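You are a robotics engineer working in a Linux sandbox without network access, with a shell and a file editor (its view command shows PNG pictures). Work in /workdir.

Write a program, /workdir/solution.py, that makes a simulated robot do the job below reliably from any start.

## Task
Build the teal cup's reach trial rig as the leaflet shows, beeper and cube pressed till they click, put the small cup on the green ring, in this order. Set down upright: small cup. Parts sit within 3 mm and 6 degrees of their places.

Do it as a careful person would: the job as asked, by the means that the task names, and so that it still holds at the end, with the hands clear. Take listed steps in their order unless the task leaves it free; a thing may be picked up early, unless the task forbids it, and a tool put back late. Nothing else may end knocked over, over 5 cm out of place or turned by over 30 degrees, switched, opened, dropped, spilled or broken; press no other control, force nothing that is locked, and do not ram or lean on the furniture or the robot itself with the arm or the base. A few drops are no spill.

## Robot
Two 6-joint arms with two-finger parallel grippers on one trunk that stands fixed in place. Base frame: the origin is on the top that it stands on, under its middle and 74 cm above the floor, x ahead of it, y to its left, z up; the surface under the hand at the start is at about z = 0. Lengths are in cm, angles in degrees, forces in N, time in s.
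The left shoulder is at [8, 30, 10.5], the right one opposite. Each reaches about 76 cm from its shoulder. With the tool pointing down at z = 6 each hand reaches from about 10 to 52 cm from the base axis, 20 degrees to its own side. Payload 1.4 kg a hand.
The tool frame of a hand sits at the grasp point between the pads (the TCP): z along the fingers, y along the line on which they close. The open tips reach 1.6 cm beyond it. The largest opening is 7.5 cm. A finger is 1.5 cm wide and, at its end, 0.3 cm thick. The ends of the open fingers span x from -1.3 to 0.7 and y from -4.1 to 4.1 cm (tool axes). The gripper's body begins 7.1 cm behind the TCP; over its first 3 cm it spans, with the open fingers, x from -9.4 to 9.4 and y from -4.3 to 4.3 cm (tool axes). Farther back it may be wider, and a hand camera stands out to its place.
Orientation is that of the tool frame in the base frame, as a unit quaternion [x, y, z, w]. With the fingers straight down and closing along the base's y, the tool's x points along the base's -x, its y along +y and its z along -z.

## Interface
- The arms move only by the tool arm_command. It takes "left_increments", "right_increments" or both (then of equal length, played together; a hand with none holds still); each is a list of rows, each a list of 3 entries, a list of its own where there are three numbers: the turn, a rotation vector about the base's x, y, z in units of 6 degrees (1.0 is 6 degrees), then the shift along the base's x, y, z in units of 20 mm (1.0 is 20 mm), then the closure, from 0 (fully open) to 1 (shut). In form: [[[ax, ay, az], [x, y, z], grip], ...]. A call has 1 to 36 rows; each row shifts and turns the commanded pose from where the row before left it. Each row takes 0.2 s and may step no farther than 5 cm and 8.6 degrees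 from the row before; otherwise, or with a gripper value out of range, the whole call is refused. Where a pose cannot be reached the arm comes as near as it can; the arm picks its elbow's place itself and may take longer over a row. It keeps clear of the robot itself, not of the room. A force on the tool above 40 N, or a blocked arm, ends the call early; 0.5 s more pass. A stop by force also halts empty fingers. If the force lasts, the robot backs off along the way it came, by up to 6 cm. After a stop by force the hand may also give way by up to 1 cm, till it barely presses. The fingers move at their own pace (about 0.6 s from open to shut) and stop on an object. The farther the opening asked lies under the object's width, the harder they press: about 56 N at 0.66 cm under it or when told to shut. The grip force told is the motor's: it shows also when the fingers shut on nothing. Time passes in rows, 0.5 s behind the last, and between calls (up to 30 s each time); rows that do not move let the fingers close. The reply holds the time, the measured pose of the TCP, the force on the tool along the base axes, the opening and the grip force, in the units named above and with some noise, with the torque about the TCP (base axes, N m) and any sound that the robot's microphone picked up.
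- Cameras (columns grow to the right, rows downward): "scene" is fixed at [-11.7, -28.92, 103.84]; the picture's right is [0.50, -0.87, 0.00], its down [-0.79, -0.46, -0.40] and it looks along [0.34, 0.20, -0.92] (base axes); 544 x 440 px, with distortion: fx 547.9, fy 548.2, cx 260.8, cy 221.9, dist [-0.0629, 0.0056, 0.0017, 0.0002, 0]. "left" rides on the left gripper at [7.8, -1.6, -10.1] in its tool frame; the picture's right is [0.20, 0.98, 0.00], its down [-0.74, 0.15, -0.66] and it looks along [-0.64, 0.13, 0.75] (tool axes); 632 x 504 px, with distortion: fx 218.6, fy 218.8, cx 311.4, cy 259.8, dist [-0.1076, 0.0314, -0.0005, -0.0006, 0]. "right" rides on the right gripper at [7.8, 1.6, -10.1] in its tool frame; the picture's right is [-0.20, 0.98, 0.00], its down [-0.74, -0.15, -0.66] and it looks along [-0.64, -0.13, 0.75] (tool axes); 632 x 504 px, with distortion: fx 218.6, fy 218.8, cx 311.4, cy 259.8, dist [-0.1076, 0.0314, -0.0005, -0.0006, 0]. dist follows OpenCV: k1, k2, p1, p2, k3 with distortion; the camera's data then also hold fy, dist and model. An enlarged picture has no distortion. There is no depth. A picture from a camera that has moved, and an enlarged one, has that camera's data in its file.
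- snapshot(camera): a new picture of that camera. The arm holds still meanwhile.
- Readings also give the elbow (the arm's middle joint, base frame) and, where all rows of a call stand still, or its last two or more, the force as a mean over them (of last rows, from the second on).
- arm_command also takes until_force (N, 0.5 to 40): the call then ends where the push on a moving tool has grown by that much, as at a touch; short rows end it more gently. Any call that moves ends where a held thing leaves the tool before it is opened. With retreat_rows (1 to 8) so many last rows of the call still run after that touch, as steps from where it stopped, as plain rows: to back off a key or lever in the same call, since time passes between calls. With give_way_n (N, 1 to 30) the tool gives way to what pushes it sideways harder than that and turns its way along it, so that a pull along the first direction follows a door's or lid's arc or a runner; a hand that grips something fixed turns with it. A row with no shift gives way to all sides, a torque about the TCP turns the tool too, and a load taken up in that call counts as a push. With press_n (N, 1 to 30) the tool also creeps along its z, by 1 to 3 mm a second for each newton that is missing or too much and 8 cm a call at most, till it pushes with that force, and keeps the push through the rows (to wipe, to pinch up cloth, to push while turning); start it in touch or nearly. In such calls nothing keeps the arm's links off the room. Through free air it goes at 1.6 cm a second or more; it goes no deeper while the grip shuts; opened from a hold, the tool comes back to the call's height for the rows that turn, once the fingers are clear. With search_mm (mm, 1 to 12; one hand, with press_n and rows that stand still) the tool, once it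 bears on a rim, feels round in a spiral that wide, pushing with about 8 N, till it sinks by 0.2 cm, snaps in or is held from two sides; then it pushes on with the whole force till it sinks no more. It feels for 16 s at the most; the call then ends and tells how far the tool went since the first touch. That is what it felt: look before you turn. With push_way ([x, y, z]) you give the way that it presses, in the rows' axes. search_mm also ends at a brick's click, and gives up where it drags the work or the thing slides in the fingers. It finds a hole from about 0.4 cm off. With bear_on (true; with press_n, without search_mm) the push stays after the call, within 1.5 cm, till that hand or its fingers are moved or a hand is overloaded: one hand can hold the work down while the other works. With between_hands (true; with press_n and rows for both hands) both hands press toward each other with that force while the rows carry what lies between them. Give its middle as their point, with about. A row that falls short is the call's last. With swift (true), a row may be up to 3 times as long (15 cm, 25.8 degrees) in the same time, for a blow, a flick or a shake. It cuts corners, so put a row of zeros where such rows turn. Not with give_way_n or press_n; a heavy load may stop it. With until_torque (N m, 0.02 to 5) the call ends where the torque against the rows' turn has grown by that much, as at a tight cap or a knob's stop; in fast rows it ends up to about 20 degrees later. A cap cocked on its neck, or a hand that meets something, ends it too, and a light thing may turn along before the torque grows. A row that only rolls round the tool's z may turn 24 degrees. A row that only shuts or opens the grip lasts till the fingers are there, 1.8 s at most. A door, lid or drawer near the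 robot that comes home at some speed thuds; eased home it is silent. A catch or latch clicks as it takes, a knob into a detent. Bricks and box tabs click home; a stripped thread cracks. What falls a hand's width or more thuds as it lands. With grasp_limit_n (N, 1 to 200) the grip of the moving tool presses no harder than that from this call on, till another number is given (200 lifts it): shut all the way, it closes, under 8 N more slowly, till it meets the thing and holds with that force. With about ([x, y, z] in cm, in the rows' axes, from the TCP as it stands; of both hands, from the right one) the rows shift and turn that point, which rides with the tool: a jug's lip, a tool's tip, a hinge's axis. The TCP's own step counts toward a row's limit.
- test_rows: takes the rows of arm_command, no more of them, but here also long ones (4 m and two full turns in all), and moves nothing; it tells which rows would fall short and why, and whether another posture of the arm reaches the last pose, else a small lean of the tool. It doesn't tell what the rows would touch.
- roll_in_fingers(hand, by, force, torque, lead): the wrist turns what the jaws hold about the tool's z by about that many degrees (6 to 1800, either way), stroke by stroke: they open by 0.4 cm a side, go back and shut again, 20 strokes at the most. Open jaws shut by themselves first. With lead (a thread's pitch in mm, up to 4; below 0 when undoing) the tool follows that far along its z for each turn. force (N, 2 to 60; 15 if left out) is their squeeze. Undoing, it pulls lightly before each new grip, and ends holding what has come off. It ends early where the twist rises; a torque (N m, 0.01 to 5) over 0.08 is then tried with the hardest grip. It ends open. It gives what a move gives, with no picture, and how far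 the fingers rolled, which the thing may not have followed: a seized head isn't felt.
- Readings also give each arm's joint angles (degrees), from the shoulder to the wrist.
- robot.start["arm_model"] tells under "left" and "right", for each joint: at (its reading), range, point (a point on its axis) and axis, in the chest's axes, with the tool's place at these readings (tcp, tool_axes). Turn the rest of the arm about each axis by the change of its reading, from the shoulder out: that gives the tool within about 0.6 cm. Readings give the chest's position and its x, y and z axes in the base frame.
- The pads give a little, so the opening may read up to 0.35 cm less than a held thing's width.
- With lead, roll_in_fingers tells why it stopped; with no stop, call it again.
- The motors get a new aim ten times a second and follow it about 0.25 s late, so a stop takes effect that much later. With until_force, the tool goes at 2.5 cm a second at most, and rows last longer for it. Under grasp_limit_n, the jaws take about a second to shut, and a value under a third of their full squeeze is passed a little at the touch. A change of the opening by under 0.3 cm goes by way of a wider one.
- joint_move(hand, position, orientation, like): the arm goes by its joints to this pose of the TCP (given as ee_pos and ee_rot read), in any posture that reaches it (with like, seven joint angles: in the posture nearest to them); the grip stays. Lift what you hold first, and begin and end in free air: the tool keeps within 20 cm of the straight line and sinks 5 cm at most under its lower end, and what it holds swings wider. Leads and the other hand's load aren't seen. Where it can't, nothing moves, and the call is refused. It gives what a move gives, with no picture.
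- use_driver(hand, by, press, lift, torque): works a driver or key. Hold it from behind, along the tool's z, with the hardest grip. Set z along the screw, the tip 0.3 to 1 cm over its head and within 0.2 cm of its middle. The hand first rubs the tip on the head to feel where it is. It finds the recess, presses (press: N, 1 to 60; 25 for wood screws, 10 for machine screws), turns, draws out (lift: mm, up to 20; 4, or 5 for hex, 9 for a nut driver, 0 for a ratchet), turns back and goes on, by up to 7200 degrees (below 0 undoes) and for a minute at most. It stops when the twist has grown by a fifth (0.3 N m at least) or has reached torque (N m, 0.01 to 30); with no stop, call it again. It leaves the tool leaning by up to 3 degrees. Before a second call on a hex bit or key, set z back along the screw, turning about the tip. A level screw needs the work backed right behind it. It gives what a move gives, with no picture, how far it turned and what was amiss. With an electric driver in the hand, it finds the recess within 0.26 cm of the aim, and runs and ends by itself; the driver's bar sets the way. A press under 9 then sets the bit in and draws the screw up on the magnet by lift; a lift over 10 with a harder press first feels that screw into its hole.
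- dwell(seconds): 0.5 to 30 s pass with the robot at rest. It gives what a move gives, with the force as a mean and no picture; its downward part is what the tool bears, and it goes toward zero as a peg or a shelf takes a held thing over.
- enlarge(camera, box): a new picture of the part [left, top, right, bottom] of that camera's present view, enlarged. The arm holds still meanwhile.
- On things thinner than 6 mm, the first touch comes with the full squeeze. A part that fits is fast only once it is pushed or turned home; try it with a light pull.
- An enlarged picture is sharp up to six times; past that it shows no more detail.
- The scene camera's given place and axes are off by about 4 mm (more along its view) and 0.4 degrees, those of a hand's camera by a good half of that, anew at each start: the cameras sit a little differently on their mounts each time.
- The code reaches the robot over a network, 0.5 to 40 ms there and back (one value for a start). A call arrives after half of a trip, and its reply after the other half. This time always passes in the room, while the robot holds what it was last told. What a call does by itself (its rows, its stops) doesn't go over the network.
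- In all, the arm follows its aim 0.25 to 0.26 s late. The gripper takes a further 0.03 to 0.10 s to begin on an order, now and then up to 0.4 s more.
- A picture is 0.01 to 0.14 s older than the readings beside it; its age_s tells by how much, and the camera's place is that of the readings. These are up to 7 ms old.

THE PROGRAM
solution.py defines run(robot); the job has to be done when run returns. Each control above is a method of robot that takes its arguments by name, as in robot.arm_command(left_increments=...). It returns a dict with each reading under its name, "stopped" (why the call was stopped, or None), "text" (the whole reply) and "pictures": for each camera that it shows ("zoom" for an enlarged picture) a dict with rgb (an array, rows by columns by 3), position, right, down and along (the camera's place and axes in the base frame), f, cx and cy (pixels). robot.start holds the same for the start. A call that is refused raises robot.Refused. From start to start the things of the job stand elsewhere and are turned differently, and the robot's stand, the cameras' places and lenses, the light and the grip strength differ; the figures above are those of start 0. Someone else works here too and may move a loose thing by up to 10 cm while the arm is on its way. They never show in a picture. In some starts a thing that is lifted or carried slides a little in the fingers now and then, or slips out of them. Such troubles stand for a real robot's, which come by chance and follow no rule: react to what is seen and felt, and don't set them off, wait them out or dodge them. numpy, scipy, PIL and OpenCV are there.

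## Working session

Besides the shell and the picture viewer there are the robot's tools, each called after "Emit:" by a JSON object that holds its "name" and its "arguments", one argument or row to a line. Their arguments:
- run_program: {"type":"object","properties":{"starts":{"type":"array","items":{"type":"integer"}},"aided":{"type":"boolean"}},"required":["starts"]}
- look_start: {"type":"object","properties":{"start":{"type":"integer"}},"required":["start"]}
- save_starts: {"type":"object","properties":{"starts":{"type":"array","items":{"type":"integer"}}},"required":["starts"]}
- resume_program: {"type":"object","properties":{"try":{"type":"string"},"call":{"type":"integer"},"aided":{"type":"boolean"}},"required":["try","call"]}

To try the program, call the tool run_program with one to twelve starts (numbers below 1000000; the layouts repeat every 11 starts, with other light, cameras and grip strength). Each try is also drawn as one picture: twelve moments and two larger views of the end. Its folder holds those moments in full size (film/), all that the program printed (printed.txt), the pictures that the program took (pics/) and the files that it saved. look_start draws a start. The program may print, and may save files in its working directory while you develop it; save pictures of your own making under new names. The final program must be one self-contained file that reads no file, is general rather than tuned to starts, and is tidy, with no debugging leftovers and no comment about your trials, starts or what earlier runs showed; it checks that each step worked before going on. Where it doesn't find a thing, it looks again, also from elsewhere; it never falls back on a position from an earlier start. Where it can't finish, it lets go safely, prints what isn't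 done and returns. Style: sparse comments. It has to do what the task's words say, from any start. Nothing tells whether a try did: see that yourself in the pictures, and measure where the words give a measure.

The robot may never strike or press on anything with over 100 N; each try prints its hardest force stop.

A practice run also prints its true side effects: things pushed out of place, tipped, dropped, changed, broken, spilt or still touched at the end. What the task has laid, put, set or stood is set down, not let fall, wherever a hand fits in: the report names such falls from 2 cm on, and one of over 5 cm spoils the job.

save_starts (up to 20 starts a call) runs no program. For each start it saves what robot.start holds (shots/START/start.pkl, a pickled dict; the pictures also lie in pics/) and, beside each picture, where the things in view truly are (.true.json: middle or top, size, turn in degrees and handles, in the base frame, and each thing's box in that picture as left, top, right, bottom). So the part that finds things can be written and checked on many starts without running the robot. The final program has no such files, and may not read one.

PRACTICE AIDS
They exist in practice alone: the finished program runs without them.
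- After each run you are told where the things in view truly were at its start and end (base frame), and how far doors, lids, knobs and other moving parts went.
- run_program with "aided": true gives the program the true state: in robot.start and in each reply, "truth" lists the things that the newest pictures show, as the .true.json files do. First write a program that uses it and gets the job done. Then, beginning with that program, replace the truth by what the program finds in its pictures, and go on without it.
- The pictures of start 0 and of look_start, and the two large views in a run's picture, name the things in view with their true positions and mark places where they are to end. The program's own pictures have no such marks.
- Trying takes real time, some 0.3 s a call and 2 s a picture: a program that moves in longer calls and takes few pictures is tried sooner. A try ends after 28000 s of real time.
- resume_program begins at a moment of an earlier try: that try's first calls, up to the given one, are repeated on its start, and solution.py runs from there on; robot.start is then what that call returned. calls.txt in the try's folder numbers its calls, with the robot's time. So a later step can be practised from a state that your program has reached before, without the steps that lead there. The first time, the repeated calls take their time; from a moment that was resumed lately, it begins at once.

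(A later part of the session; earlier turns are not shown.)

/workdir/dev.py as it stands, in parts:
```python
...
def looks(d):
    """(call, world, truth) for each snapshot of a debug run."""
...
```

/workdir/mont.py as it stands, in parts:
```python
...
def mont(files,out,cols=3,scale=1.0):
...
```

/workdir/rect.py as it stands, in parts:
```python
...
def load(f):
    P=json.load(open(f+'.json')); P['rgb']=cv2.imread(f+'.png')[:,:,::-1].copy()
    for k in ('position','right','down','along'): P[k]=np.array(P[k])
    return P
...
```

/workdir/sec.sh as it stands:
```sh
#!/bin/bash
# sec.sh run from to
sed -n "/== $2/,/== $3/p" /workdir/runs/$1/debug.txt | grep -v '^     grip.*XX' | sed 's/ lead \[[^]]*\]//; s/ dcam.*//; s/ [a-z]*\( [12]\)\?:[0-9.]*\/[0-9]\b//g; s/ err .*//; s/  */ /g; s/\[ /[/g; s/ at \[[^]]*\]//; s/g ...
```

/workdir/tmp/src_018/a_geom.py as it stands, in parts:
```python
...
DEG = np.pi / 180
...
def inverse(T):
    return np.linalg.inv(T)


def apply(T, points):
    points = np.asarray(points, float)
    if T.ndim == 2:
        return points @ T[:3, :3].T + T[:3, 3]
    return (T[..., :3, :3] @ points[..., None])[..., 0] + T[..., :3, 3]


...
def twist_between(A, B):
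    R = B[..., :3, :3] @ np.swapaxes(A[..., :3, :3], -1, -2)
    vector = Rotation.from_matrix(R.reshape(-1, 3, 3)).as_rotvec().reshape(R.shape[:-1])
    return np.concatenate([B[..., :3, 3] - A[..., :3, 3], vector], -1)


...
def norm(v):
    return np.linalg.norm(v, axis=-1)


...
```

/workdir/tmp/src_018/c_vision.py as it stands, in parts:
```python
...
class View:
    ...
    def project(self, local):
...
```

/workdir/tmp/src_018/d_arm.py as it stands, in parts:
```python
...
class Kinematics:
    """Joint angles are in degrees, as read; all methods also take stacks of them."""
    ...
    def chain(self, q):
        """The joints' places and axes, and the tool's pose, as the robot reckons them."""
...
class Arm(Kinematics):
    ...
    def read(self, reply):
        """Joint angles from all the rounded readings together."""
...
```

```bash
cd /workdir && cat mont.py; ls runs/019_start115/pics | head -20; ls runs/019_start115/film; tail -30 runs/019_start115/debug.txt | sed 's/ lead \[[^]]*\]//; s/  */ /g; s/ dcam.*//' | cut -c1-150; grep -E '\[(15|18|19|21)\] (tr|st|nu)' runs/019_start115/debug.txt | cut -c1-150
```

```text
import cv2,sys,numpy as np
def mont(files,out,cols=3,scale=1.0):
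    ims=[cv2.imread(f) if isinstance(f,str) else f for f in files]
    if scale!=1: ims=[cv2.resize(i,None,fx=scale,fy=scale,interpolation=cv2.INTER_AREA if scale<1 else cv2.INTER_CUBIC) for i in ims]
    h=max(i.shape[0] for i in ims); w=max(i.shape[1] for i in ims)
    rows=(len(ims)+cols-1)//cols
    M=np.zeros((rows*h,cols*w,3),np.uint8)
    for k,i in enumerate(ims):
        M[k//cols*h:k//cols*h+i.shape[0],k%cols*w:k%cols*w+i.shape[1]]=i
    cv2.imwrite(out,M)
if __name__=='__main__':
    mont(sys.argv[4:],sys.argv[1],int(sys.argv[2]),float(sys.argv[3]))
000_left.json
000_left.png
000_right.json
000_right.png
000_scene.json
000_scene.png
003_right.json
003_right.png
006_right.json
006_right.png
008_right.json
008_right.png
009_zoom.json
009_zoom.png
013_right.json
013_right.png
016_right.json
016_right.png
020_right.json
020_right.png
00_0s.png
01_42s.png
02_61s.png
03_80s.png
04_98s.png
05_116s.png
06_146s.png
07_172s.png
08_204s.png
09_240s.png
10_282s.png
11_331s.png
 grip [-0.21 0.01 2.52] d [ 0.01 -0. -0.01 -0. 0.05 0. ] rel [ 0.33 -1.05 3.08] tilt [3.07 0.53] yaw 1.0
 fit134 [180] v2 base:0.76/428 beeper:0.54/235
 grip [-0.25 0.02 2.54] d [-0.04 0.01 0.02 -0.01 0.03 -0. ] rel [ 0.34 -1.03 3.07] tilt [3.04 0.41] yaw 1.0
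 [181] straight at [ 19. -28.73 7.02] F [7.4 1.6 7.5] w 3.83 
 [182] nudge at [ 19. -28.73 7.03] F [5.8 0.3 5.1] w 3.83 
 [183] nudge at [ 19. -28.74 7.05] F [6.1 0.6 6.3] w 3.83 
 [184] nudge at [ 19.01 -28.74 7.05] F [6.3 0.3 5.7] w 3.83 
 fit135 [185] v1 beeper:0.66/63
 grip [-0.24 0.01 2.54] d [ 0.01 -0.01 -0. 0.01 -0.29 0.01] 
 fit136 [185] v1 base:0.82/245 beeper:0.66/63
 grip [-0.24 0.01 2.54] d [-0. -0. -0. 0. -0.07 0. ] 
 fit137 [186] v2 base:0.80/288 beeper:0.55/235
 grip [-0.28 0.02 2.56] d [-0.04 0.01 0.03 -0. -0.04 -0. ] 
the beeper could not be lined up; trying again
 !! recover beeper 186
 [187] straight at [ 21.21 -28.49 9.43] F [-1.3 -0.4 -0.4] w 3.83 rel [ 0.03 -0.03 5.45] tilt [4.87 0.28] yaw 1.1
Stopped: the beeper could not be put in its place.
 [188] travel at [ 22.45 -21.15 3.96] F [ 1.5 -0.1 0.3] w 3.83 
 [189] nudge at [ 21.03 -22.29 5.45] F [ 1.3 0.3 -0.8] w 3.83 
 [190] nudge at [ 21.48 -22.27 5.36] F [ 0.3 0.8 -0.8] w 3.83 
 [191] nudge at [ 21.65 -22.52 5.06] F [-1. -0.4 -1.6] w 3.83 
 [192] nudge at [ 22.02 -21.75 5.28] F [ 0.5 -1.1 -0.9] w 3.83 
 [193] nudge at [ 21.65 -20.82 5.24] F [-0.1 -1.1 -0.9] w 3.83 
 [194] nudge at [ 21.56 -20.33 5.19] F [-1. -1.7 -0.4] w 3.83 
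 [195] nudge at [ 21.54 -19.6 4.94] F [-1.7 -0.6 0. ] w 3.83 
 [197] straight at [ 22.1 -23.83 4.47] F [ 1.7 -0.5 3.2] w 3.83 
 [198] jaws at [ 22.32 -23.48 4.33] F [0.7 0.8 1.5] w 5.37 
 [199] straight at [ 22.62 -26.34 4.83] F [-1.8 -0.7 -0.8] w 5.37 
 [200] travel at [ 36.5 -32.8 16.41] F [-1.4 0. 0. ] w 5.37 
Not in place: post 1, post 2, cube, beeper, screen, rail, cup
    [15] travel at [ 20.93 -28.19   6.58] lead [-0.69 -0.31  0.36 -0.26 -0.35 -0.05] F [ 0.7  0.9 -0.2] w 3.83 rel [-0.13 -0.02  2.7 ] tilt [-0.11  0.
    [18] straight at [ 20.55 -28.52   6.09] lead [-0.62  0.93  2.38 -3.99  0.17 -0.65] F [3.6 2.8 6.5] w 3.83 rel [ 0.12 -0.45  2.13] tilt [1.01 0.32]
    [19] nudge at [ 20.54 -28.55   6.08] lead [-0.3   1.84  2.68 -4.3  -0.08  0.25] F [4.3 1.4 7.8] w 3.83 rel [ 0.15 -0.46  2.11] tilt [1.01 0.31] ya
    [21] nudge at [ 20.53 -28.56   6.07] lead [-0.4   2.54  3.36 -5.03 -0.08  1.02] F [6.8 1.8 8.4] w 3.83 rel [ 0.17 -0.47  2.11] tilt [1.05 0.37] ya
```

View /workdir/runs/019_start115/film.png

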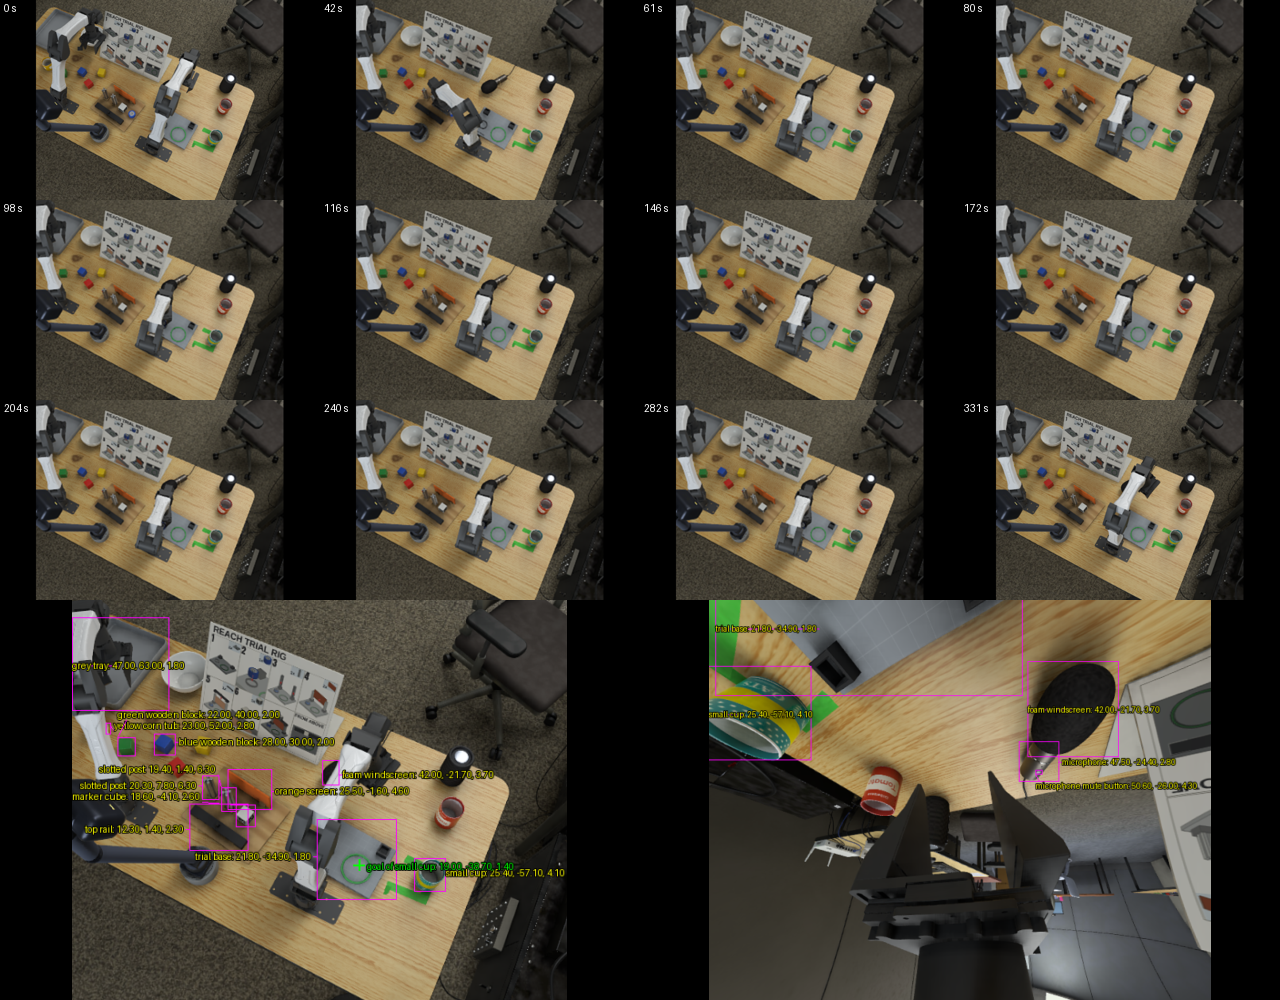

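```bash
cd /workdir && cat > t34.py <<'EOF'
from dev import *
LOG,st=pickle.load(open('runs/019_start115/log.pkl','rb')); K=Kinematics(st); n=0
print(K.low,K.high); print(K.points, K.axes, K.home)
for e in LOG:
    if e[0]=='state':
        if n in (15,18,19,20,21,24,25,36,59,60,61,62,90,120,121,149,150,151,152,153,154,155,181,184,187,188,189,195,197,200): print(n,'aim',e[1],'q',e[2],'bias',e[3])
    elif e[0]!='world':
        n+=1
        if n in (21,188): print(e[2]['text'][-900:])
EOF
python3 t34.py
```

```text
[-146.8  -86.8    3.2  -86.8    3.2 -116.8] [171.8 116.8 173.8  86.8 176.8 116.8]
[[  6.   -30.     6.4 ]
 [  8.   -29.98  10.49]
 [ 19.75 -29.88  34.13]
 [ 44.86 -29.68  36.54]
 [ 48.62 -29.65  29.05]
 [ 44.59 -29.66  25.62]] [[ 0.    0.    1.  ]
 [-0.01  1.    0.  ]
 [-0.01  1.    0.  ]
 [-0.01  1.    0.  ]
 [-1.   -0.01  0.03]
 [-0.03  0.01 -1.  ]] [ 0.47 26.44 71.84 83.16 89.62  0.61]
15 aim [  9.27 -15.04 131.72  68.35  90.95 -14.24] q [  9.97 -14.73 131.35  68.61  91.29 -14.19] bias [ 0.01 -0.13 -0.23  0.27  0.11 -0.08]
18 aim [  8.48 -12.77 134.31  63.67  91.9  -14.87] q [  9.1  -13.7  131.93  67.65  91.73 -14.22] bias [-0.32 -0.05 -0.15  0.15  0.03 -0.25]
19 aim [  8.7  -11.88 134.65  63.33  91.65 -13.97] q [  9.   -13.72 131.97  67.62  91.73 -14.22] bias [-0.4   0.35  0.45 -0.45 -0.08 -0.3 ]
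20 aim [  8.6  -11.52 135.    62.96  91.65 -13.54] q [  9.02 -13.7  131.98  67.64  91.78 -14.21] bias [-0.4   0.7   0.8  -0.8  -0.08 -0.22]
time: 56.1
left_ee_pos: [33.9, 49.14, 13.89]
left_ee_rot: [-0.3, 0.954, -0.002, -0.006]
left_contact_force: [0.0, 0.5, -0.4]
left_mean force: [0.01, -0.43, 0.23]
left_torque: [-0.01, 0.0, 0.04]
left_grip_width: 7.51
left_grip_force: 0.1
left_joint angles: [-34.5, 26.0, 0.0, 69.4, 85.3, 90.0, 0.4]
left_elbow: [17.0, 37.58, 33.98]
right_ee_pos: [19.53, -29.46, 6.41]
right_ee_rot: [-0.202, 0.978, -0.013, -0.053]
right_contact_force: [6.8, 1.8, 8.4]
right_mean force: [6.36, 2.26, 8.91]
right_torque: [-0.36, 1.6, -0.12]
right_grip_width: 3.83
right_grip_force: 55.7
right_joint angles: [9.0, -13.7, 0.0, 132.0, 67.6, 91.8, -14.2]
right_elbow: [1.84, -30.76, 36.13]
right joints allow a turn about the tool's z of: [0.0, -100.0]
chest position: [-0.0, 0.0, 10.49]
chest axes: [[1.0, 0.0, 0.0], [0.0, 1.0, 0.0], [0.0, 0.0, 1.0]]
21 aim [  8.62 -11.16 135.34  62.61  91.7  -13.18] q [  9.02 -13.7  131.98  67.64  91.78 -14.21] bias [-0.4   1.05  1.15 -1.15 -0.08 -0.02]
24 aim [  8.65 -11.25 135.93  61.96  91.21 -14.37] q [  8.98 -13.62 131.91  67.7   91.42 -14.4 ] bias [-0.4   1.4   1.5  -1.5  -0.08  0.24]
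25 aim [  8.58 -10.39 136.27  61.66  91.46 -14.98] q [  8.99 -13.62 131.96  67.69  91.42 -14.4 ] bias [-0.4   1.79  2.1  -2.1   0.04  0.3 ]
36 aim [  8.94  -8.36 139.21  58.69  92.13 -14.25] q [  9.11 -13.63 131.97  67.7   91.92 -14.21] bias [-0.33  4.28  4.8  -4.8   0.1  -0.32]
60 aim [  8.87  -5.46 136.88  65.88  91.66 -12.21] q [  9.41 -13.6  123.    79.92  91.7  -15.  ] bias [ -0.32  10.59  11.4  -11.4   -0.04   2.62]
61 aim [  8.54  -4.26 143.12  55.97  91.18 -11.42] q [  9.19 -14.69 129.62  72.32  91.48 -15.  ] bias [ -0.32  10.59  11.4  -11.4   -0.04   2.62]
150 aim [  8.45   4.57 148.94  47.65  90.92  -3.54] q [  8.86 -11.1  123.68  76.88  91.24 -14.49] bias [ -0.13  20.75  23.96 -31.05  -0.28  11.49]
151 aim [  8.52   6.37 155.35  36.55  91.31  -3.33] q [  8.69 -14.68 131.19  70.28  91.23 -14.6 ] bias [ -0.13  20.75  23.96 -31.05  -0.28  11.49]
154 aim [  8.85   8.46 158.25  31.78  90.98  -2.65] q [  8.89 -14.74 131.86  71.02  91.32 -14.51] bias [ -0.06  21.12  23.81 -31.65  -0.26  11.54]
155 aim [  8.75   9.45 158.54  31.63  91.06  -3.41] q [  8.87 -14.89 131.88  71.02  91.33 -14.51] bias [ -0.14  21.72  24.41 -32.25  -0.26  11.55]
181 aim [  9.3   11.44 164.89  24.96  91.13  -0.07] q [  9.11 -16.04 131.87  72.05  91.28 -15.31] bias [ -0.03  24.13  30.37 -38.4   -0.27  14.11]
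184 aim [  9.13  12.78 166.11  24.01  91.03   0.36] q [  9.11 -16.22 131.88  72.05  91.29 -15.38] bias [  0.01  25.43  31.67 -39.7   -0.27  14.88]
187 aim [  8.9    8.28 157.27  39.53  91.02  -0.67] q [  9.01  -9.73 122.06  77.71  91.19 -15.7 ] bias [  0.01  25.78  32.02 -40.05  -0.27  15.07]
time: 292.7
left_ee_pos: [33.9, 49.08, 13.79]
left_ee_rot: [-0.302, 0.953, -0.004, -0.008]
left_contact_force: [0.3, -0.9, -0.1]
left_torque: [0.05, 0.01, -0.01]
left_grip_width: 7.51
left_grip_force: 0.0
left_joint angles: [-34.5, 26.2, 0.0, 69.5, 85.3, 89.8, 0.5]
left_elbow: [17.0, 37.58, 33.98]
right_ee_pos: [21.53, -22.71, 4.36]
right_ee_rot: [-0.638, 0.767, -0.024, -0.069]
right_contact_force: [1.5, -0.1, 0.3]
right_torque: [0.03, 0.04, -0.04]
right_grip_width: 3.83
right_grip_force: 55.8
right_joint angles: [37.8, -4.8, 0.0, 130.2, 62.5, 93.0, -41.5]
right_elbow: [5.83, -30.11, 37.0]
right joints allow a turn about the tool's z of: [180.0, -70.0]
chest position: [-0.0, 0.0, 10.49]
chest axes: [[1.0, 0.0, 0.0], [0.0, 1.0, 0.0], [0.0, 0.0, 1.0]]
188 aim [ 60.    29.82 148.87  24.5   91.48  -4.57] q [ 37.83  -4.83 130.14  62.5   92.99 -41.49] bias [  0.01  25.78  32.02 -40.05  -0.27  15.07]
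189 aim [ 66.8   22.54 154.55  26.02  88.04 -17.17] q [ 36.94 -10.6  131.16  69.59  89.54 -60.49] bias [  0.61  26.38  31.42 -39.45  -0.87  15.67]
195 aim [ 76.73  18.98 154.75  28.26  87.71 -65.44] q [  40.59   -3.57  126.45   77.91   86.12 -105.98] bias [  2.71  25.97  30.28 -41.55  -0.86  17.77]
197 aim [ 63.08  31.5  149.89  16.79  90.89  -0.87] q [ 25.72   0.51 125.21  78.6   82.79 -90.82] bias [  3.06  25.62  29.93 -41.9   -0.86  18.12]
200 aim [-10.7  -16.48 140.11  42.42  98.01  32.93] q [  0.     4.21  91.79  71.99 103.39  15.88] bias [  3.06  25.02  29.52 -42.5   -0.86  18.12]
```

```bash
cd /workdir && cat > t35.py <<'EOF'
from dev import *
for d in sorted(glob.glob('runs/01[3-9]_*')):
    if not os.path.exists(d+'/log.pkl'): continue
    try: LOG,st=pickle.load(open(d+'/log.pkl','rb'))
    except Exception as e: continue
    S=[e for e in LOG if e[0]=='state']
    if not S: continue
    Q=np.array([e[2] for e in S]); A=np.array([e[1] for e in S]); B=np.array([e[3] for e in S]); k=Q[:,2].argmax()
    W=[e for e in LOG if e[0]=='world']; err=W[-1][2]['error'][2] if W else np.nan
    if Q[k,2]>124 or np.abs(B).max()>1.2: print(d[5:],'elbow',Q[k].round(1),'lead',(A-Q)[k,2].round(1),'off',round(err,1),'maxbias',np.abs(B).max(0).round(1))
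EOF
python3 t35.py
```

```text
013_start4 elbow [ 30.6 -40.7 145.   51.7 105.9  33. ] lead 0.5 off 0.5 maxbias [0.5 0.4 0.8 0.5 0.3 0.4]
013_start6 elbow [ 37.1 -38.7 144.2  54.5 107.9  38.7] lead 1.0 off 0.3 maxbias [0.7 0.4 1.  0.7 0.6 0.6]
013_start7 elbow [ -4.7 -18.9 139.2  60.2  93.1 -67. ] lead 0.2 off 1.1 maxbias [0.5 0.4 0.7 0.4 0.9 0.5]
013_start8 elbow [-43.  -37.7 142.4  51.7  70.8 -39.1] lead 0.6 off 0.9 maxbias [0.3 0.4 0.4 0.5 0.3 0.4]
014_start12 elbow [ 35.6 -48.5 150.2  50.6 120.2  42.2] lead 0.3 off 0.8 maxbias [0.6 0.7 0.9 0.8 0.5 0.7]
014_start16 elbow [-44.3 -35.4 142.6  58.8  67.3 -47.8] lead 0.2 off 0.3 maxbias [0.7 0.6 0.5 0.8 0.4 0.8]
014_start31 elbow [ 45.5 -20.5 143.7  42.4  70.3 -41.8] lead -0.3 off 0.1 maxbias [1.5 1.3 2.8 5.  6.5 2.4]
014_start35 elbow [ 30.8 -40.2 144.8  49.1 104.   31.3] lead 0.6 off 0.2 maxbias [0.9 0.6 0.7 1.3 0.6 0.8]
014_start41 elbow [ 10.2 -15.  136.5  59.5  90.7 -36.5] lead 1.4 off 0.8 maxbias [4.8 6.  8.4 6.  6.2 4.6]
014_start9 elbow [ 45.1 -20.3 143.6  42.6  70.1 -42.2] lead -0.0 off 0.2 maxbias [0.5 0.6 1.2 3.6 2.  1.7]
017_start100 elbow [ 39.4 -27.5 136.7  71.5  96.1 -97. ] lead 0.5 off 0.8 maxbias [0.9 0.5 0.8 0.7 0.4 0.8]
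017_start25 elbow [-68.4 -30.9 144.   39.5  60.4 -47.6] lead 0.2 off 0.2 maxbias [0.6 0.4 0.7 1.  0.5 0.6]
017_start31 elbow [ 45.2 -20.  143.6  42.6  70.4 -42.3] lead 0.3 off 0.3 maxbias [0.5 0.7 0.6 0.6 0.4 0.7]
017_start41 elbow [  5.8 -12.8 135.2  59.1  90.  -22.6] lead 0.9 off 1.0 maxbias [0.6 0.6 0.8 0.5 0.3 0.9]
018_start101 elbow [ 37.  -24.  135.   68.1  88.6 -95.6] lead 0.3 off 0.2 maxbias [0.6 0.6 1.1 0.6 0.5 0.5]
018_start102 elbow [-69.6 -32.8 144.9  39.1  58.8 -48. ] lead 0.3 off 0.0 maxbias [0.4 0.4 0.5 1.  0.5 0.5]
018_start103 elbow [ 42.4 -51.6 150.1  50.9 118.   40.2] lead 0.6 off 0.9 maxbias [0.4 0.5 1.1 0.8 0.6 0.4]
018_start104 elbow [-54.  -39.5 146.4  59.   55.9 -57.1] lead 0.3 off 0.4 maxbias [0.7 0.7 0.5 0.8 0.3 0.5]
018_start105 elbow [  31.   -22.   133.8   72.7   78.4 -102.2] lead 0.7 off 0.0 maxbias [1.1 0.6 1.2 0.6 0.3 1.1]
018_start106 elbow [-63.4 -29.2 141.4  46.8  58.8 -58.5] lead 0.1 off 0.9 maxbias [0.5 0.5 0.8 0.5 0.2 0.3]
018_start107 elbow [-55.8 -35.2 144.1  55.5  54.9 -64.2] lead 0.0 off 0.9 maxbias [0.3 0.5 0.8 0.6 0.4 0.4]
018_start108 elbow [-55.3 -24.2 139.9  45.6  53.9 -54.8] lead 0.4 off 0.4 maxbias [0.7 0.7 0.6 0.7 0.4 0.7]
018_start110 elbow [-33.  -34.8 150.4  22.5  87.3   0.2] lead 0.3 off 0.7 maxbias [0.4 0.6 0.8 0.6 0.3 0.5]
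018_start111 elbow [  29.1  -25.9  136.3   71.3   90.5 -107.7] lead 0.1 off 1.0 maxbias [0.4 0.6 1.5 0.7 0.4 0.4]
019_start103 elbow [ 39.4 -50.3 150.1  49.2 116.3  38.3] lead 0.2 off 0.6 maxbias [0.5 0.3 0.6 0.5 0.3 0.3]
019_start109 elbow [ 34.7 -20.2 132.1  70.5  78.6 -96.4] lead 0.6 off 0.3 maxbias [0.4 0.5 0.7 0.7 0.4 0.4]
019_start112 elbow [ 36.6 -23.9 133.6  69.7  88.8 -95.9] lead 0.6 off 0.5 maxbias [0.4 0.4 0.8 0.6 0.5 0.3]
019_start113 elbow [-69.8 -31.9 144.   40.   59.3 -48.2] lead 0.0 off 0.4 maxbias [0.4 0.5 0.3 0.6 0.3 0.4]
019_start114 elbow [ 39.3 -50.9 150.2  49.5 115.8  38.4] lead 0.3 off 0.4 maxbias [0.3 0.4 0.8 0.6 0.3 0.6]
019_start115 elbow [  9.3 -14.4 132.1  68.3  91.6 -14.7] lead 11.4 off 0.4 maxbias [ 3.1 27.1 32.  42.5  1.  18.1]
019_start116 elbow [  30.7  -22.2  133.3   73.4   78.  -102.3] lead 0.4 off 0.5 maxbias [0.4 0.7 0.6 0.4 0.3 0.4]
019_start117 elbow [-65.3 -29.5 141.5  47.7  56.5 -60.3] lead -0.1 off 0.7 maxbias [0.5 0.6 0.7 0.5 0.4 0.6]
019_start118 elbow [ 20.2  -9.8 136.5  53.5  90.3 109.3] lead 0.1 off 0.8 maxbias [0.3 0.4 0.4 0.3 0.2 0.3]
019_start119 elbow [ 45.4 -20.6 143.9  42.2  70.  -41.4] lead 0.5 off 0.1 maxbias [0.5 0.5 0.7 0.8 0.4 0.7]
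019_start120 elbow [-17.1 -46.3 153.7  35.3 105.8  24. ] lead 1.2 off 0.1 maxbias [0.9 1.2 0.8 0.6 0.6 0.8]
019_start41 elbow [-56.1 -34.7 143.7  56.1  54.7 -65.3] lead 0.5 off 1.2 maxbias [0.5 0.7 0.8 0.9 0.5 0.7]
```

```bash
cd /workdir && cat > t36.py <<'EOF'
from dev import *
rows=[]
for d in sorted(glob.glob('runs/01[3-9]_*')):
    if not os.path.exists(d+'/log.pkl'): continue
    try: LOG,st=pickle.load(open(d+'/log.pkl','rb'))
    except Exception as e: continue
    K=Kinematics(st); Q=[];F=[];N=[];n=0
    for e in LOG:
        if e[0]=='state': Q.append(e[2]); F.append(f); N.append(n)
        elif e[0]!='world': n+=1; f=e[2].get('right_contact_force')
    if not Q: continue
    Q=np.array(Q); P,A,T=K.chain(Q)
    cam=apply(T,[8.1,1.6,-10.6]); u=P[:,2]-P[:,1]; u/=norm(u)[:,None]; y=A[:,1]; x=np.cross(y,u)
    r=cam-P[:,1]; L=np.c_[(r*u).sum(1),(r*x).sum(1),(r*y).sum(1)]
    dist=np.hypot(np.hypot(L[:,1],L[:,2]),np.minimum(L[:,0],0))
    ks=[dist.argmin()] if '115' not in d else [N.index(c) for c in (15,18,21,36,61,151,154,184,187)]
    for k in ks: rows.append((dist[k],d[5:],N[k],L[k],Q[k].round(0),F[k]))
for r in sorted(rows,key=lambda r:r[0])[:24]: print(round(r[0],2),*r[1:])
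EOF
python3 t36.py
```

```text
5.74 019_start115 184 [ 7.33  5.41 -1.91] [  9. -16. 132.  72.  91. -15.] [6.3, 0.3, 5.7]
5.79 019_start115 154 [ 7.04  5.52 -1.72] [  9. -15. 132.  71.  91. -15.] [7.1, 0.7, 7.0]
6.11 019_start115 151 [ 6.89  5.85 -1.73] [  9. -15. 131.  70.  91. -15.] [0.5, 0.3, 0.9]
6.19 019_start115 21 [ 6.07  5.95 -1.7 ] [  9. -14. 132.  68.  92. -14.] [6.8, 1.8, 8.4]
6.19 019_start115 36 [ 6.09  5.94 -1.72] [  9. -14. 132.  68.  92. -14.] [5.5, 1.3, 4.5]
6.2 019_start115 18 [ 6.08  5.96 -1.7 ] [  9. -14. 132.  68.  92. -14.] [3.6, 2.8, 6.5]
6.24 019_start115 15 [ 6.4   6.02 -1.65] [ 10. -15. 131.  69.  91. -14.] [0.7, 0.9, -0.2]
6.39 019_start115 61 [ 7.65  6.11 -1.85] [  9. -15. 130.  72.  91. -15.] [1.3, -0.1, 0.6]
6.7 018_start104 231 [-3.28  3.59 -4.6 ] [-54. -40. 146.  59.  56. -57.] [-0.7, -1.4, 0.5]
6.88 019_start41 32 [ 3.23  6.24 -2.91] [  5. -14. 135.  59.  90. -21.] [-0.5, 0.4, 0.7]
6.95 019_start120 210 [-3.42  3.42  4.99] [ 43. -52. 149.  46. 106.  26.] [-0.7, 0.2, 0.2]
7.0 018_start107 25 [ 3.21  6.27 -3.1 ] [  7. -13. 136.  59.  91. -21.] [-0.7, 0.3, 0.2]
7.12 013_start8 191 [-0.7   5.89 -3.95] [-42. -38. 141.  53.  72. -36.] [0.7, -2.2, 1.6]
7.17 014_start16 199 [-0.91  4.83 -5.22] [-44. -35. 143.  59.  67. -48.] [0.5, -0.5, 3.7]
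7.21 017_start41 25 [ 3.28  6.41 -3.31] [  6. -13. 135.  59.  90. -22.] [-2.3, 2.2, -0.2]
7.39 019_start118 26 [5.89 7.11 2.02] [  0. -15. 129.  66.  91.   2.] [-0.1, 0.1, 0.7]
7.85 018_start103 203 [-4.43  3.69  5.32] [ 43. -52. 149.  52. 118.  40.] [0.8, -0.6, 1.0]
7.93 019_start115 187 [10.09  7.69 -1.97] [  9. -10. 122.  78.  91. -16.] [-1.3, -0.4, -0.4]
8.0 019_start114 231 [-4.67  3.45  5.49] [ 39. -51. 150.  49. 116.  38.] [0.4, 1.6, 1.7]
8.02 019_start103 203 [-4.44  4.    5.34] [ 42. -51. 148.  52. 118.  40.] [-0.3, -0.5, 0.7]
8.09 014_start12 220 [-4.65  4.14  5.16] [ 35. -49. 148.  52. 120.  41.] [1.4, -1.0, 0.8]
8.29 014_start35 239 [-1.24  5.76  5.84] [ 30. -40. 143.  52. 102.  28.] [0.0, 1.1, 0.0]
8.39 018_start110 226 [-4.68  4.23  5.53] [ 36. -48. 150.  45. 111.  34.] [-1.1, -0.1, 0.1]
8.47 013_start4 208 [-2.24  5.33  6.19] [ 30. -41. 145.  52. 106.  33.] [0.3, 0.1, 1.8]
```

```bash
cd /workdir && python3 - <<'EOF'
from dev import *
for c,s,make,truth in looks('runs/019_start118'):
    if c in (27,29):
        w=make(); t=[t for t in truth if 'beeper' in t['name']]; print(t)
        p=w.views[0].project(apply(inverse(w.camera),np.array(t[0]['centre']))).astype(int); print(p)
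        im=w.views[0].rgb[:,:,::-1].astype('u1'); x,y=np.clip(p-70,0,None)
        cv2.imwrite(f'tmp/b{c}.png',cv2.resize(im[y:y+140,x:x+140],None,fx=3,fy=3,interpolation=cv2.INTER_CUBIC))
mont(['tmp/b27.png','tmp/b29.png'],'tmp/m.png',2)
EOF
./sec.sh 019_start120 'pick cup' 'XXX' | grep -v '^ *->' | head -40; grep -n 'heard\|stopped' runs/019_start120/debug.txt runs/019_start118/debug.txt | cut -c1-260
```

```text
[{'name': 'blue beeper', 'centre': [25.3, -18.8, 1.2], 'size': [4.0, 4.0, 2.4], 'yaw': 106.0, 'tilt': 180, 'foot_top_z': [0.0, 2.4]}]
[448 217]
[{'name': 'blue beeper', 'centre': [25.3, -18.8, 1.2], 'size': [4.0, 4.0, 2.4], 'yaw': 106.0, 'tilt': 180, 'foot_top_z': [0.0, 2.4]}]
[416 149]
== pick cup call 181 t=343.8 cpu=148
 grasp yaw 40 lean 10
 [182] travel F [0.3 -0.9 1. ] 
 fit93 [183] v1 cup:0.58/160
 fit94 [184] v2 cup:0.48/692
 [185] straight F [0.5 0.6 1.3] 
 [186] straight F [0.7 0.2 0.7] 
 fit95 [187] v1 board:0.45/30 cup:0.72/184
 [188] jaws F [-0.7 0.2 2.7] 
 [189] straight F [0.9 0.1 -1.2] 
 fit96 [190] v1 cup:0.77/164
== place cup call 190 t=357.7 cpu=154
 !! 191 arm_command stopped in row 9 (right hand): the held thing left the tool; the commanded pose is now the measured one ['stop
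 [191] travel F [0. 0. -1.2] 
the arm was stopped: stopped in row 9 (right hand): the held thing left the tool; the commanded pose is now the measured one; tryi
 !! recover cup 191
 [192] jaws F [-0.2 0.7 -0.2] 
 [193] straight F [-0.4 0.8 -0.9] 
== pick cup call 193 t=371.5 cpu=159
 grasp yaw -77 lean 0
 [194] travel F [-0.4 0.3 1.3] 
 fit97 [195] v1 base:0.87/114 post 2:0.65/32 rail:0.89/39 cup:0.00/136
 fit98 [195] v1 base:0.86/120 post 2:0.66/32 rail:0.89/39 cup:0.06/147
 !! find cup
 fit99 [195] v1 base:0.87/114 post 2:0.65/32 rail:0.89/39
 fit100 [195] v1 cup:0.63/125
 fit101 [195] v1 cup:0.64/126
 fit102 [195] v1 cup:0.63/128
 fit103 [195] v1 cup:0.00/90
 fit104 [195] v1 cup:0.64/125
 grasp yaw -45 lean 40
 [196] travel F [-0.4 -0.2 0.1] 
 fit105 [197] v1 base:0.44/18 cup:0.66/186
 fit106 [198] v2 base:0.46/18 cup:0.64/629
 [199] straight F [0.5 -0.4 1.4] 
 [200] straight F [-0.4 0.7 1.5] 
 fit107 [201] v1 cup:0.71/171
 [202] nudge F [-0.7 0.4 0.2] 
 [203] nudge F [-0.5 -0.2 0.5] 
 [204] jaws F [0.5 0.3 1.2] 
runs/019_start120/debug.txt:47:   !! 26 arm_command None ['heard: snap']
runs/019_start120/debug.txt:287:   !! 175 arm_command None ['heard: snap']
runs/019_start120/debug.txt:310:   !! 191 arm_command stopped in row 9 (right hand): the held thing left the tool; the commanded pose is now the measured one ['stopped in row 9 (right hand): the held thing left the tool; the commanded pose is now the measured 
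runs/019_start120/debug.txt:312:the arm was stopped: stopped in row 9 (right hand): the held thing left the tool; the commanded pose is now the measured one; trying again
```

View /workdir/tmp/m.png

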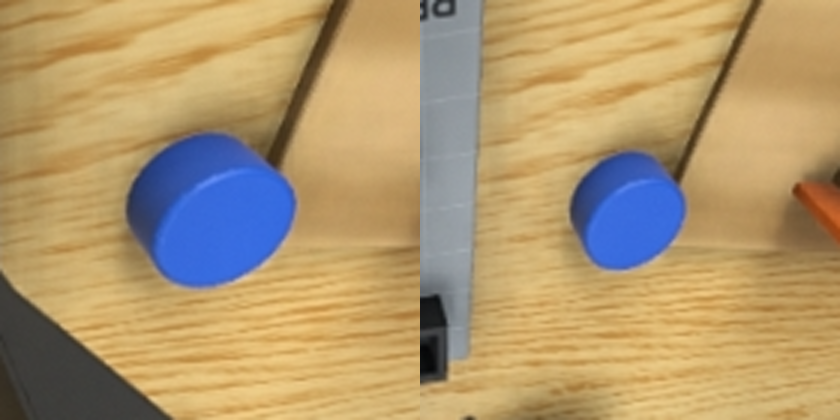

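```bash
cd /workdir && cat > t37.py <<'EOF'
from dev import *
import re
rows=[]
for d in sorted(glob.glob('runs/01[89]_*')):
    if '115' in d: continue
    LOG,st=pickle.load(open(d+'/log.pkl','rb')); K=Kinematics(st); n=0
    kind={int(a):b for a,b in re.findall(r'\[(\d+)\] (\w+) at',open(d+'/debug.txt').read())}
    for e in LOG:
        if e[0]=='state':
            if kind.get(n) in('travel','straight','nudge'):
                tw=twist_between(K.chain(e[2])[2],K.chain(e[1]-e[3])[2]); rows.append((norm(tw[:3]),norm(tw[3:])/DEG,d[5:],n,kind[n],f))
        elif e[0]!='world': n+=1; f=e[2].get('right_contact_force')
for k in('travel','straight','nudge'):
    R=[r for r in rows if r[4]==k]; print(k,len(R),np.percentile([r[0] for r in R],[50,90,99,100]),np.percentile([r[1] for r in R],[50,90,99,100]))
    for r in sorted(R,reverse=True)[:3]: print('  ',round(r[0],2),*r[2:])
EOF
python3 t37.py; python3 - <<'EOF'
import json
J=json.load(open('/workdir/shots/0/pics/000_scene.true.json')); J=J if isinstance(J,list) else J['things']
print([(t['name'],t.get('size')) for t in J])
EOF
```

```text
travel 443 [0.45 0.68 0.95 1.07] [0.76 1.14 1.62 1.76]
   1.07 018_start112 4 travel [0.5, -0.3, 1.8]
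   1.04 018_start112 283 travel [-0.4, -0.3, -0.5]
   1.01 018_start112 205 travel [1.3, 3.1, 0.8]
straight 1068 [0.41 0.78 1.09 1.39] [0.68 1.16 1.47 1.62]
   1.39 018_start101 195 straight [-0.1, 0.3, -0.9]
   1.24 019_start112 149 straight [0.4, 0.2, -1.6]
   1.18 018_start112 210 straight [0.8, 1.0, 0.9]
nudge 992 [0.22 0.44 0.81 1.07] [0.53 0.84 1.2  1.58]
   1.07 019_start114 99 nudge [-1.4, 0.4, 5.2]
   1.03 019_start114 88 nudge [-1.6, 0.2, 4.7]
   0.98 018_start110 153 nudge [1.3, 1.2, 5.1]
[('trial base', [22.0, 16.0, 3.6]), ('slotted post', [2.0, 2.0, 11.0]), ('slotted post', [2.0, 2.0, 11.0]), ('orange screen', [15.0, 0.5, 7.6]), ('top rail', [19.0, 2.9, 3.0]), ('marker cube', [3.6, 3.6, 3.6]), ('blue beeper', [4.0, 4.0, 2.4]), ('small cup', [6.6, 6.6, 8.1]), ('green ring', [7.4, 7.4]), ('yellow wooden block', [4.0, 4.0, 4.0]), ('red tomato tub', [6.6, 6.6, 8.1]), ('blue wooden block', [4.0, 4.0, 4.0]), ('trial rig leaflet', [42.0, 19.3, 26.5]), ('microphone mute button', None), ('microphone', [4.1, 4.1, 16.8]), ('red wooden block', [4.0, 4.0, 4.0])]
```

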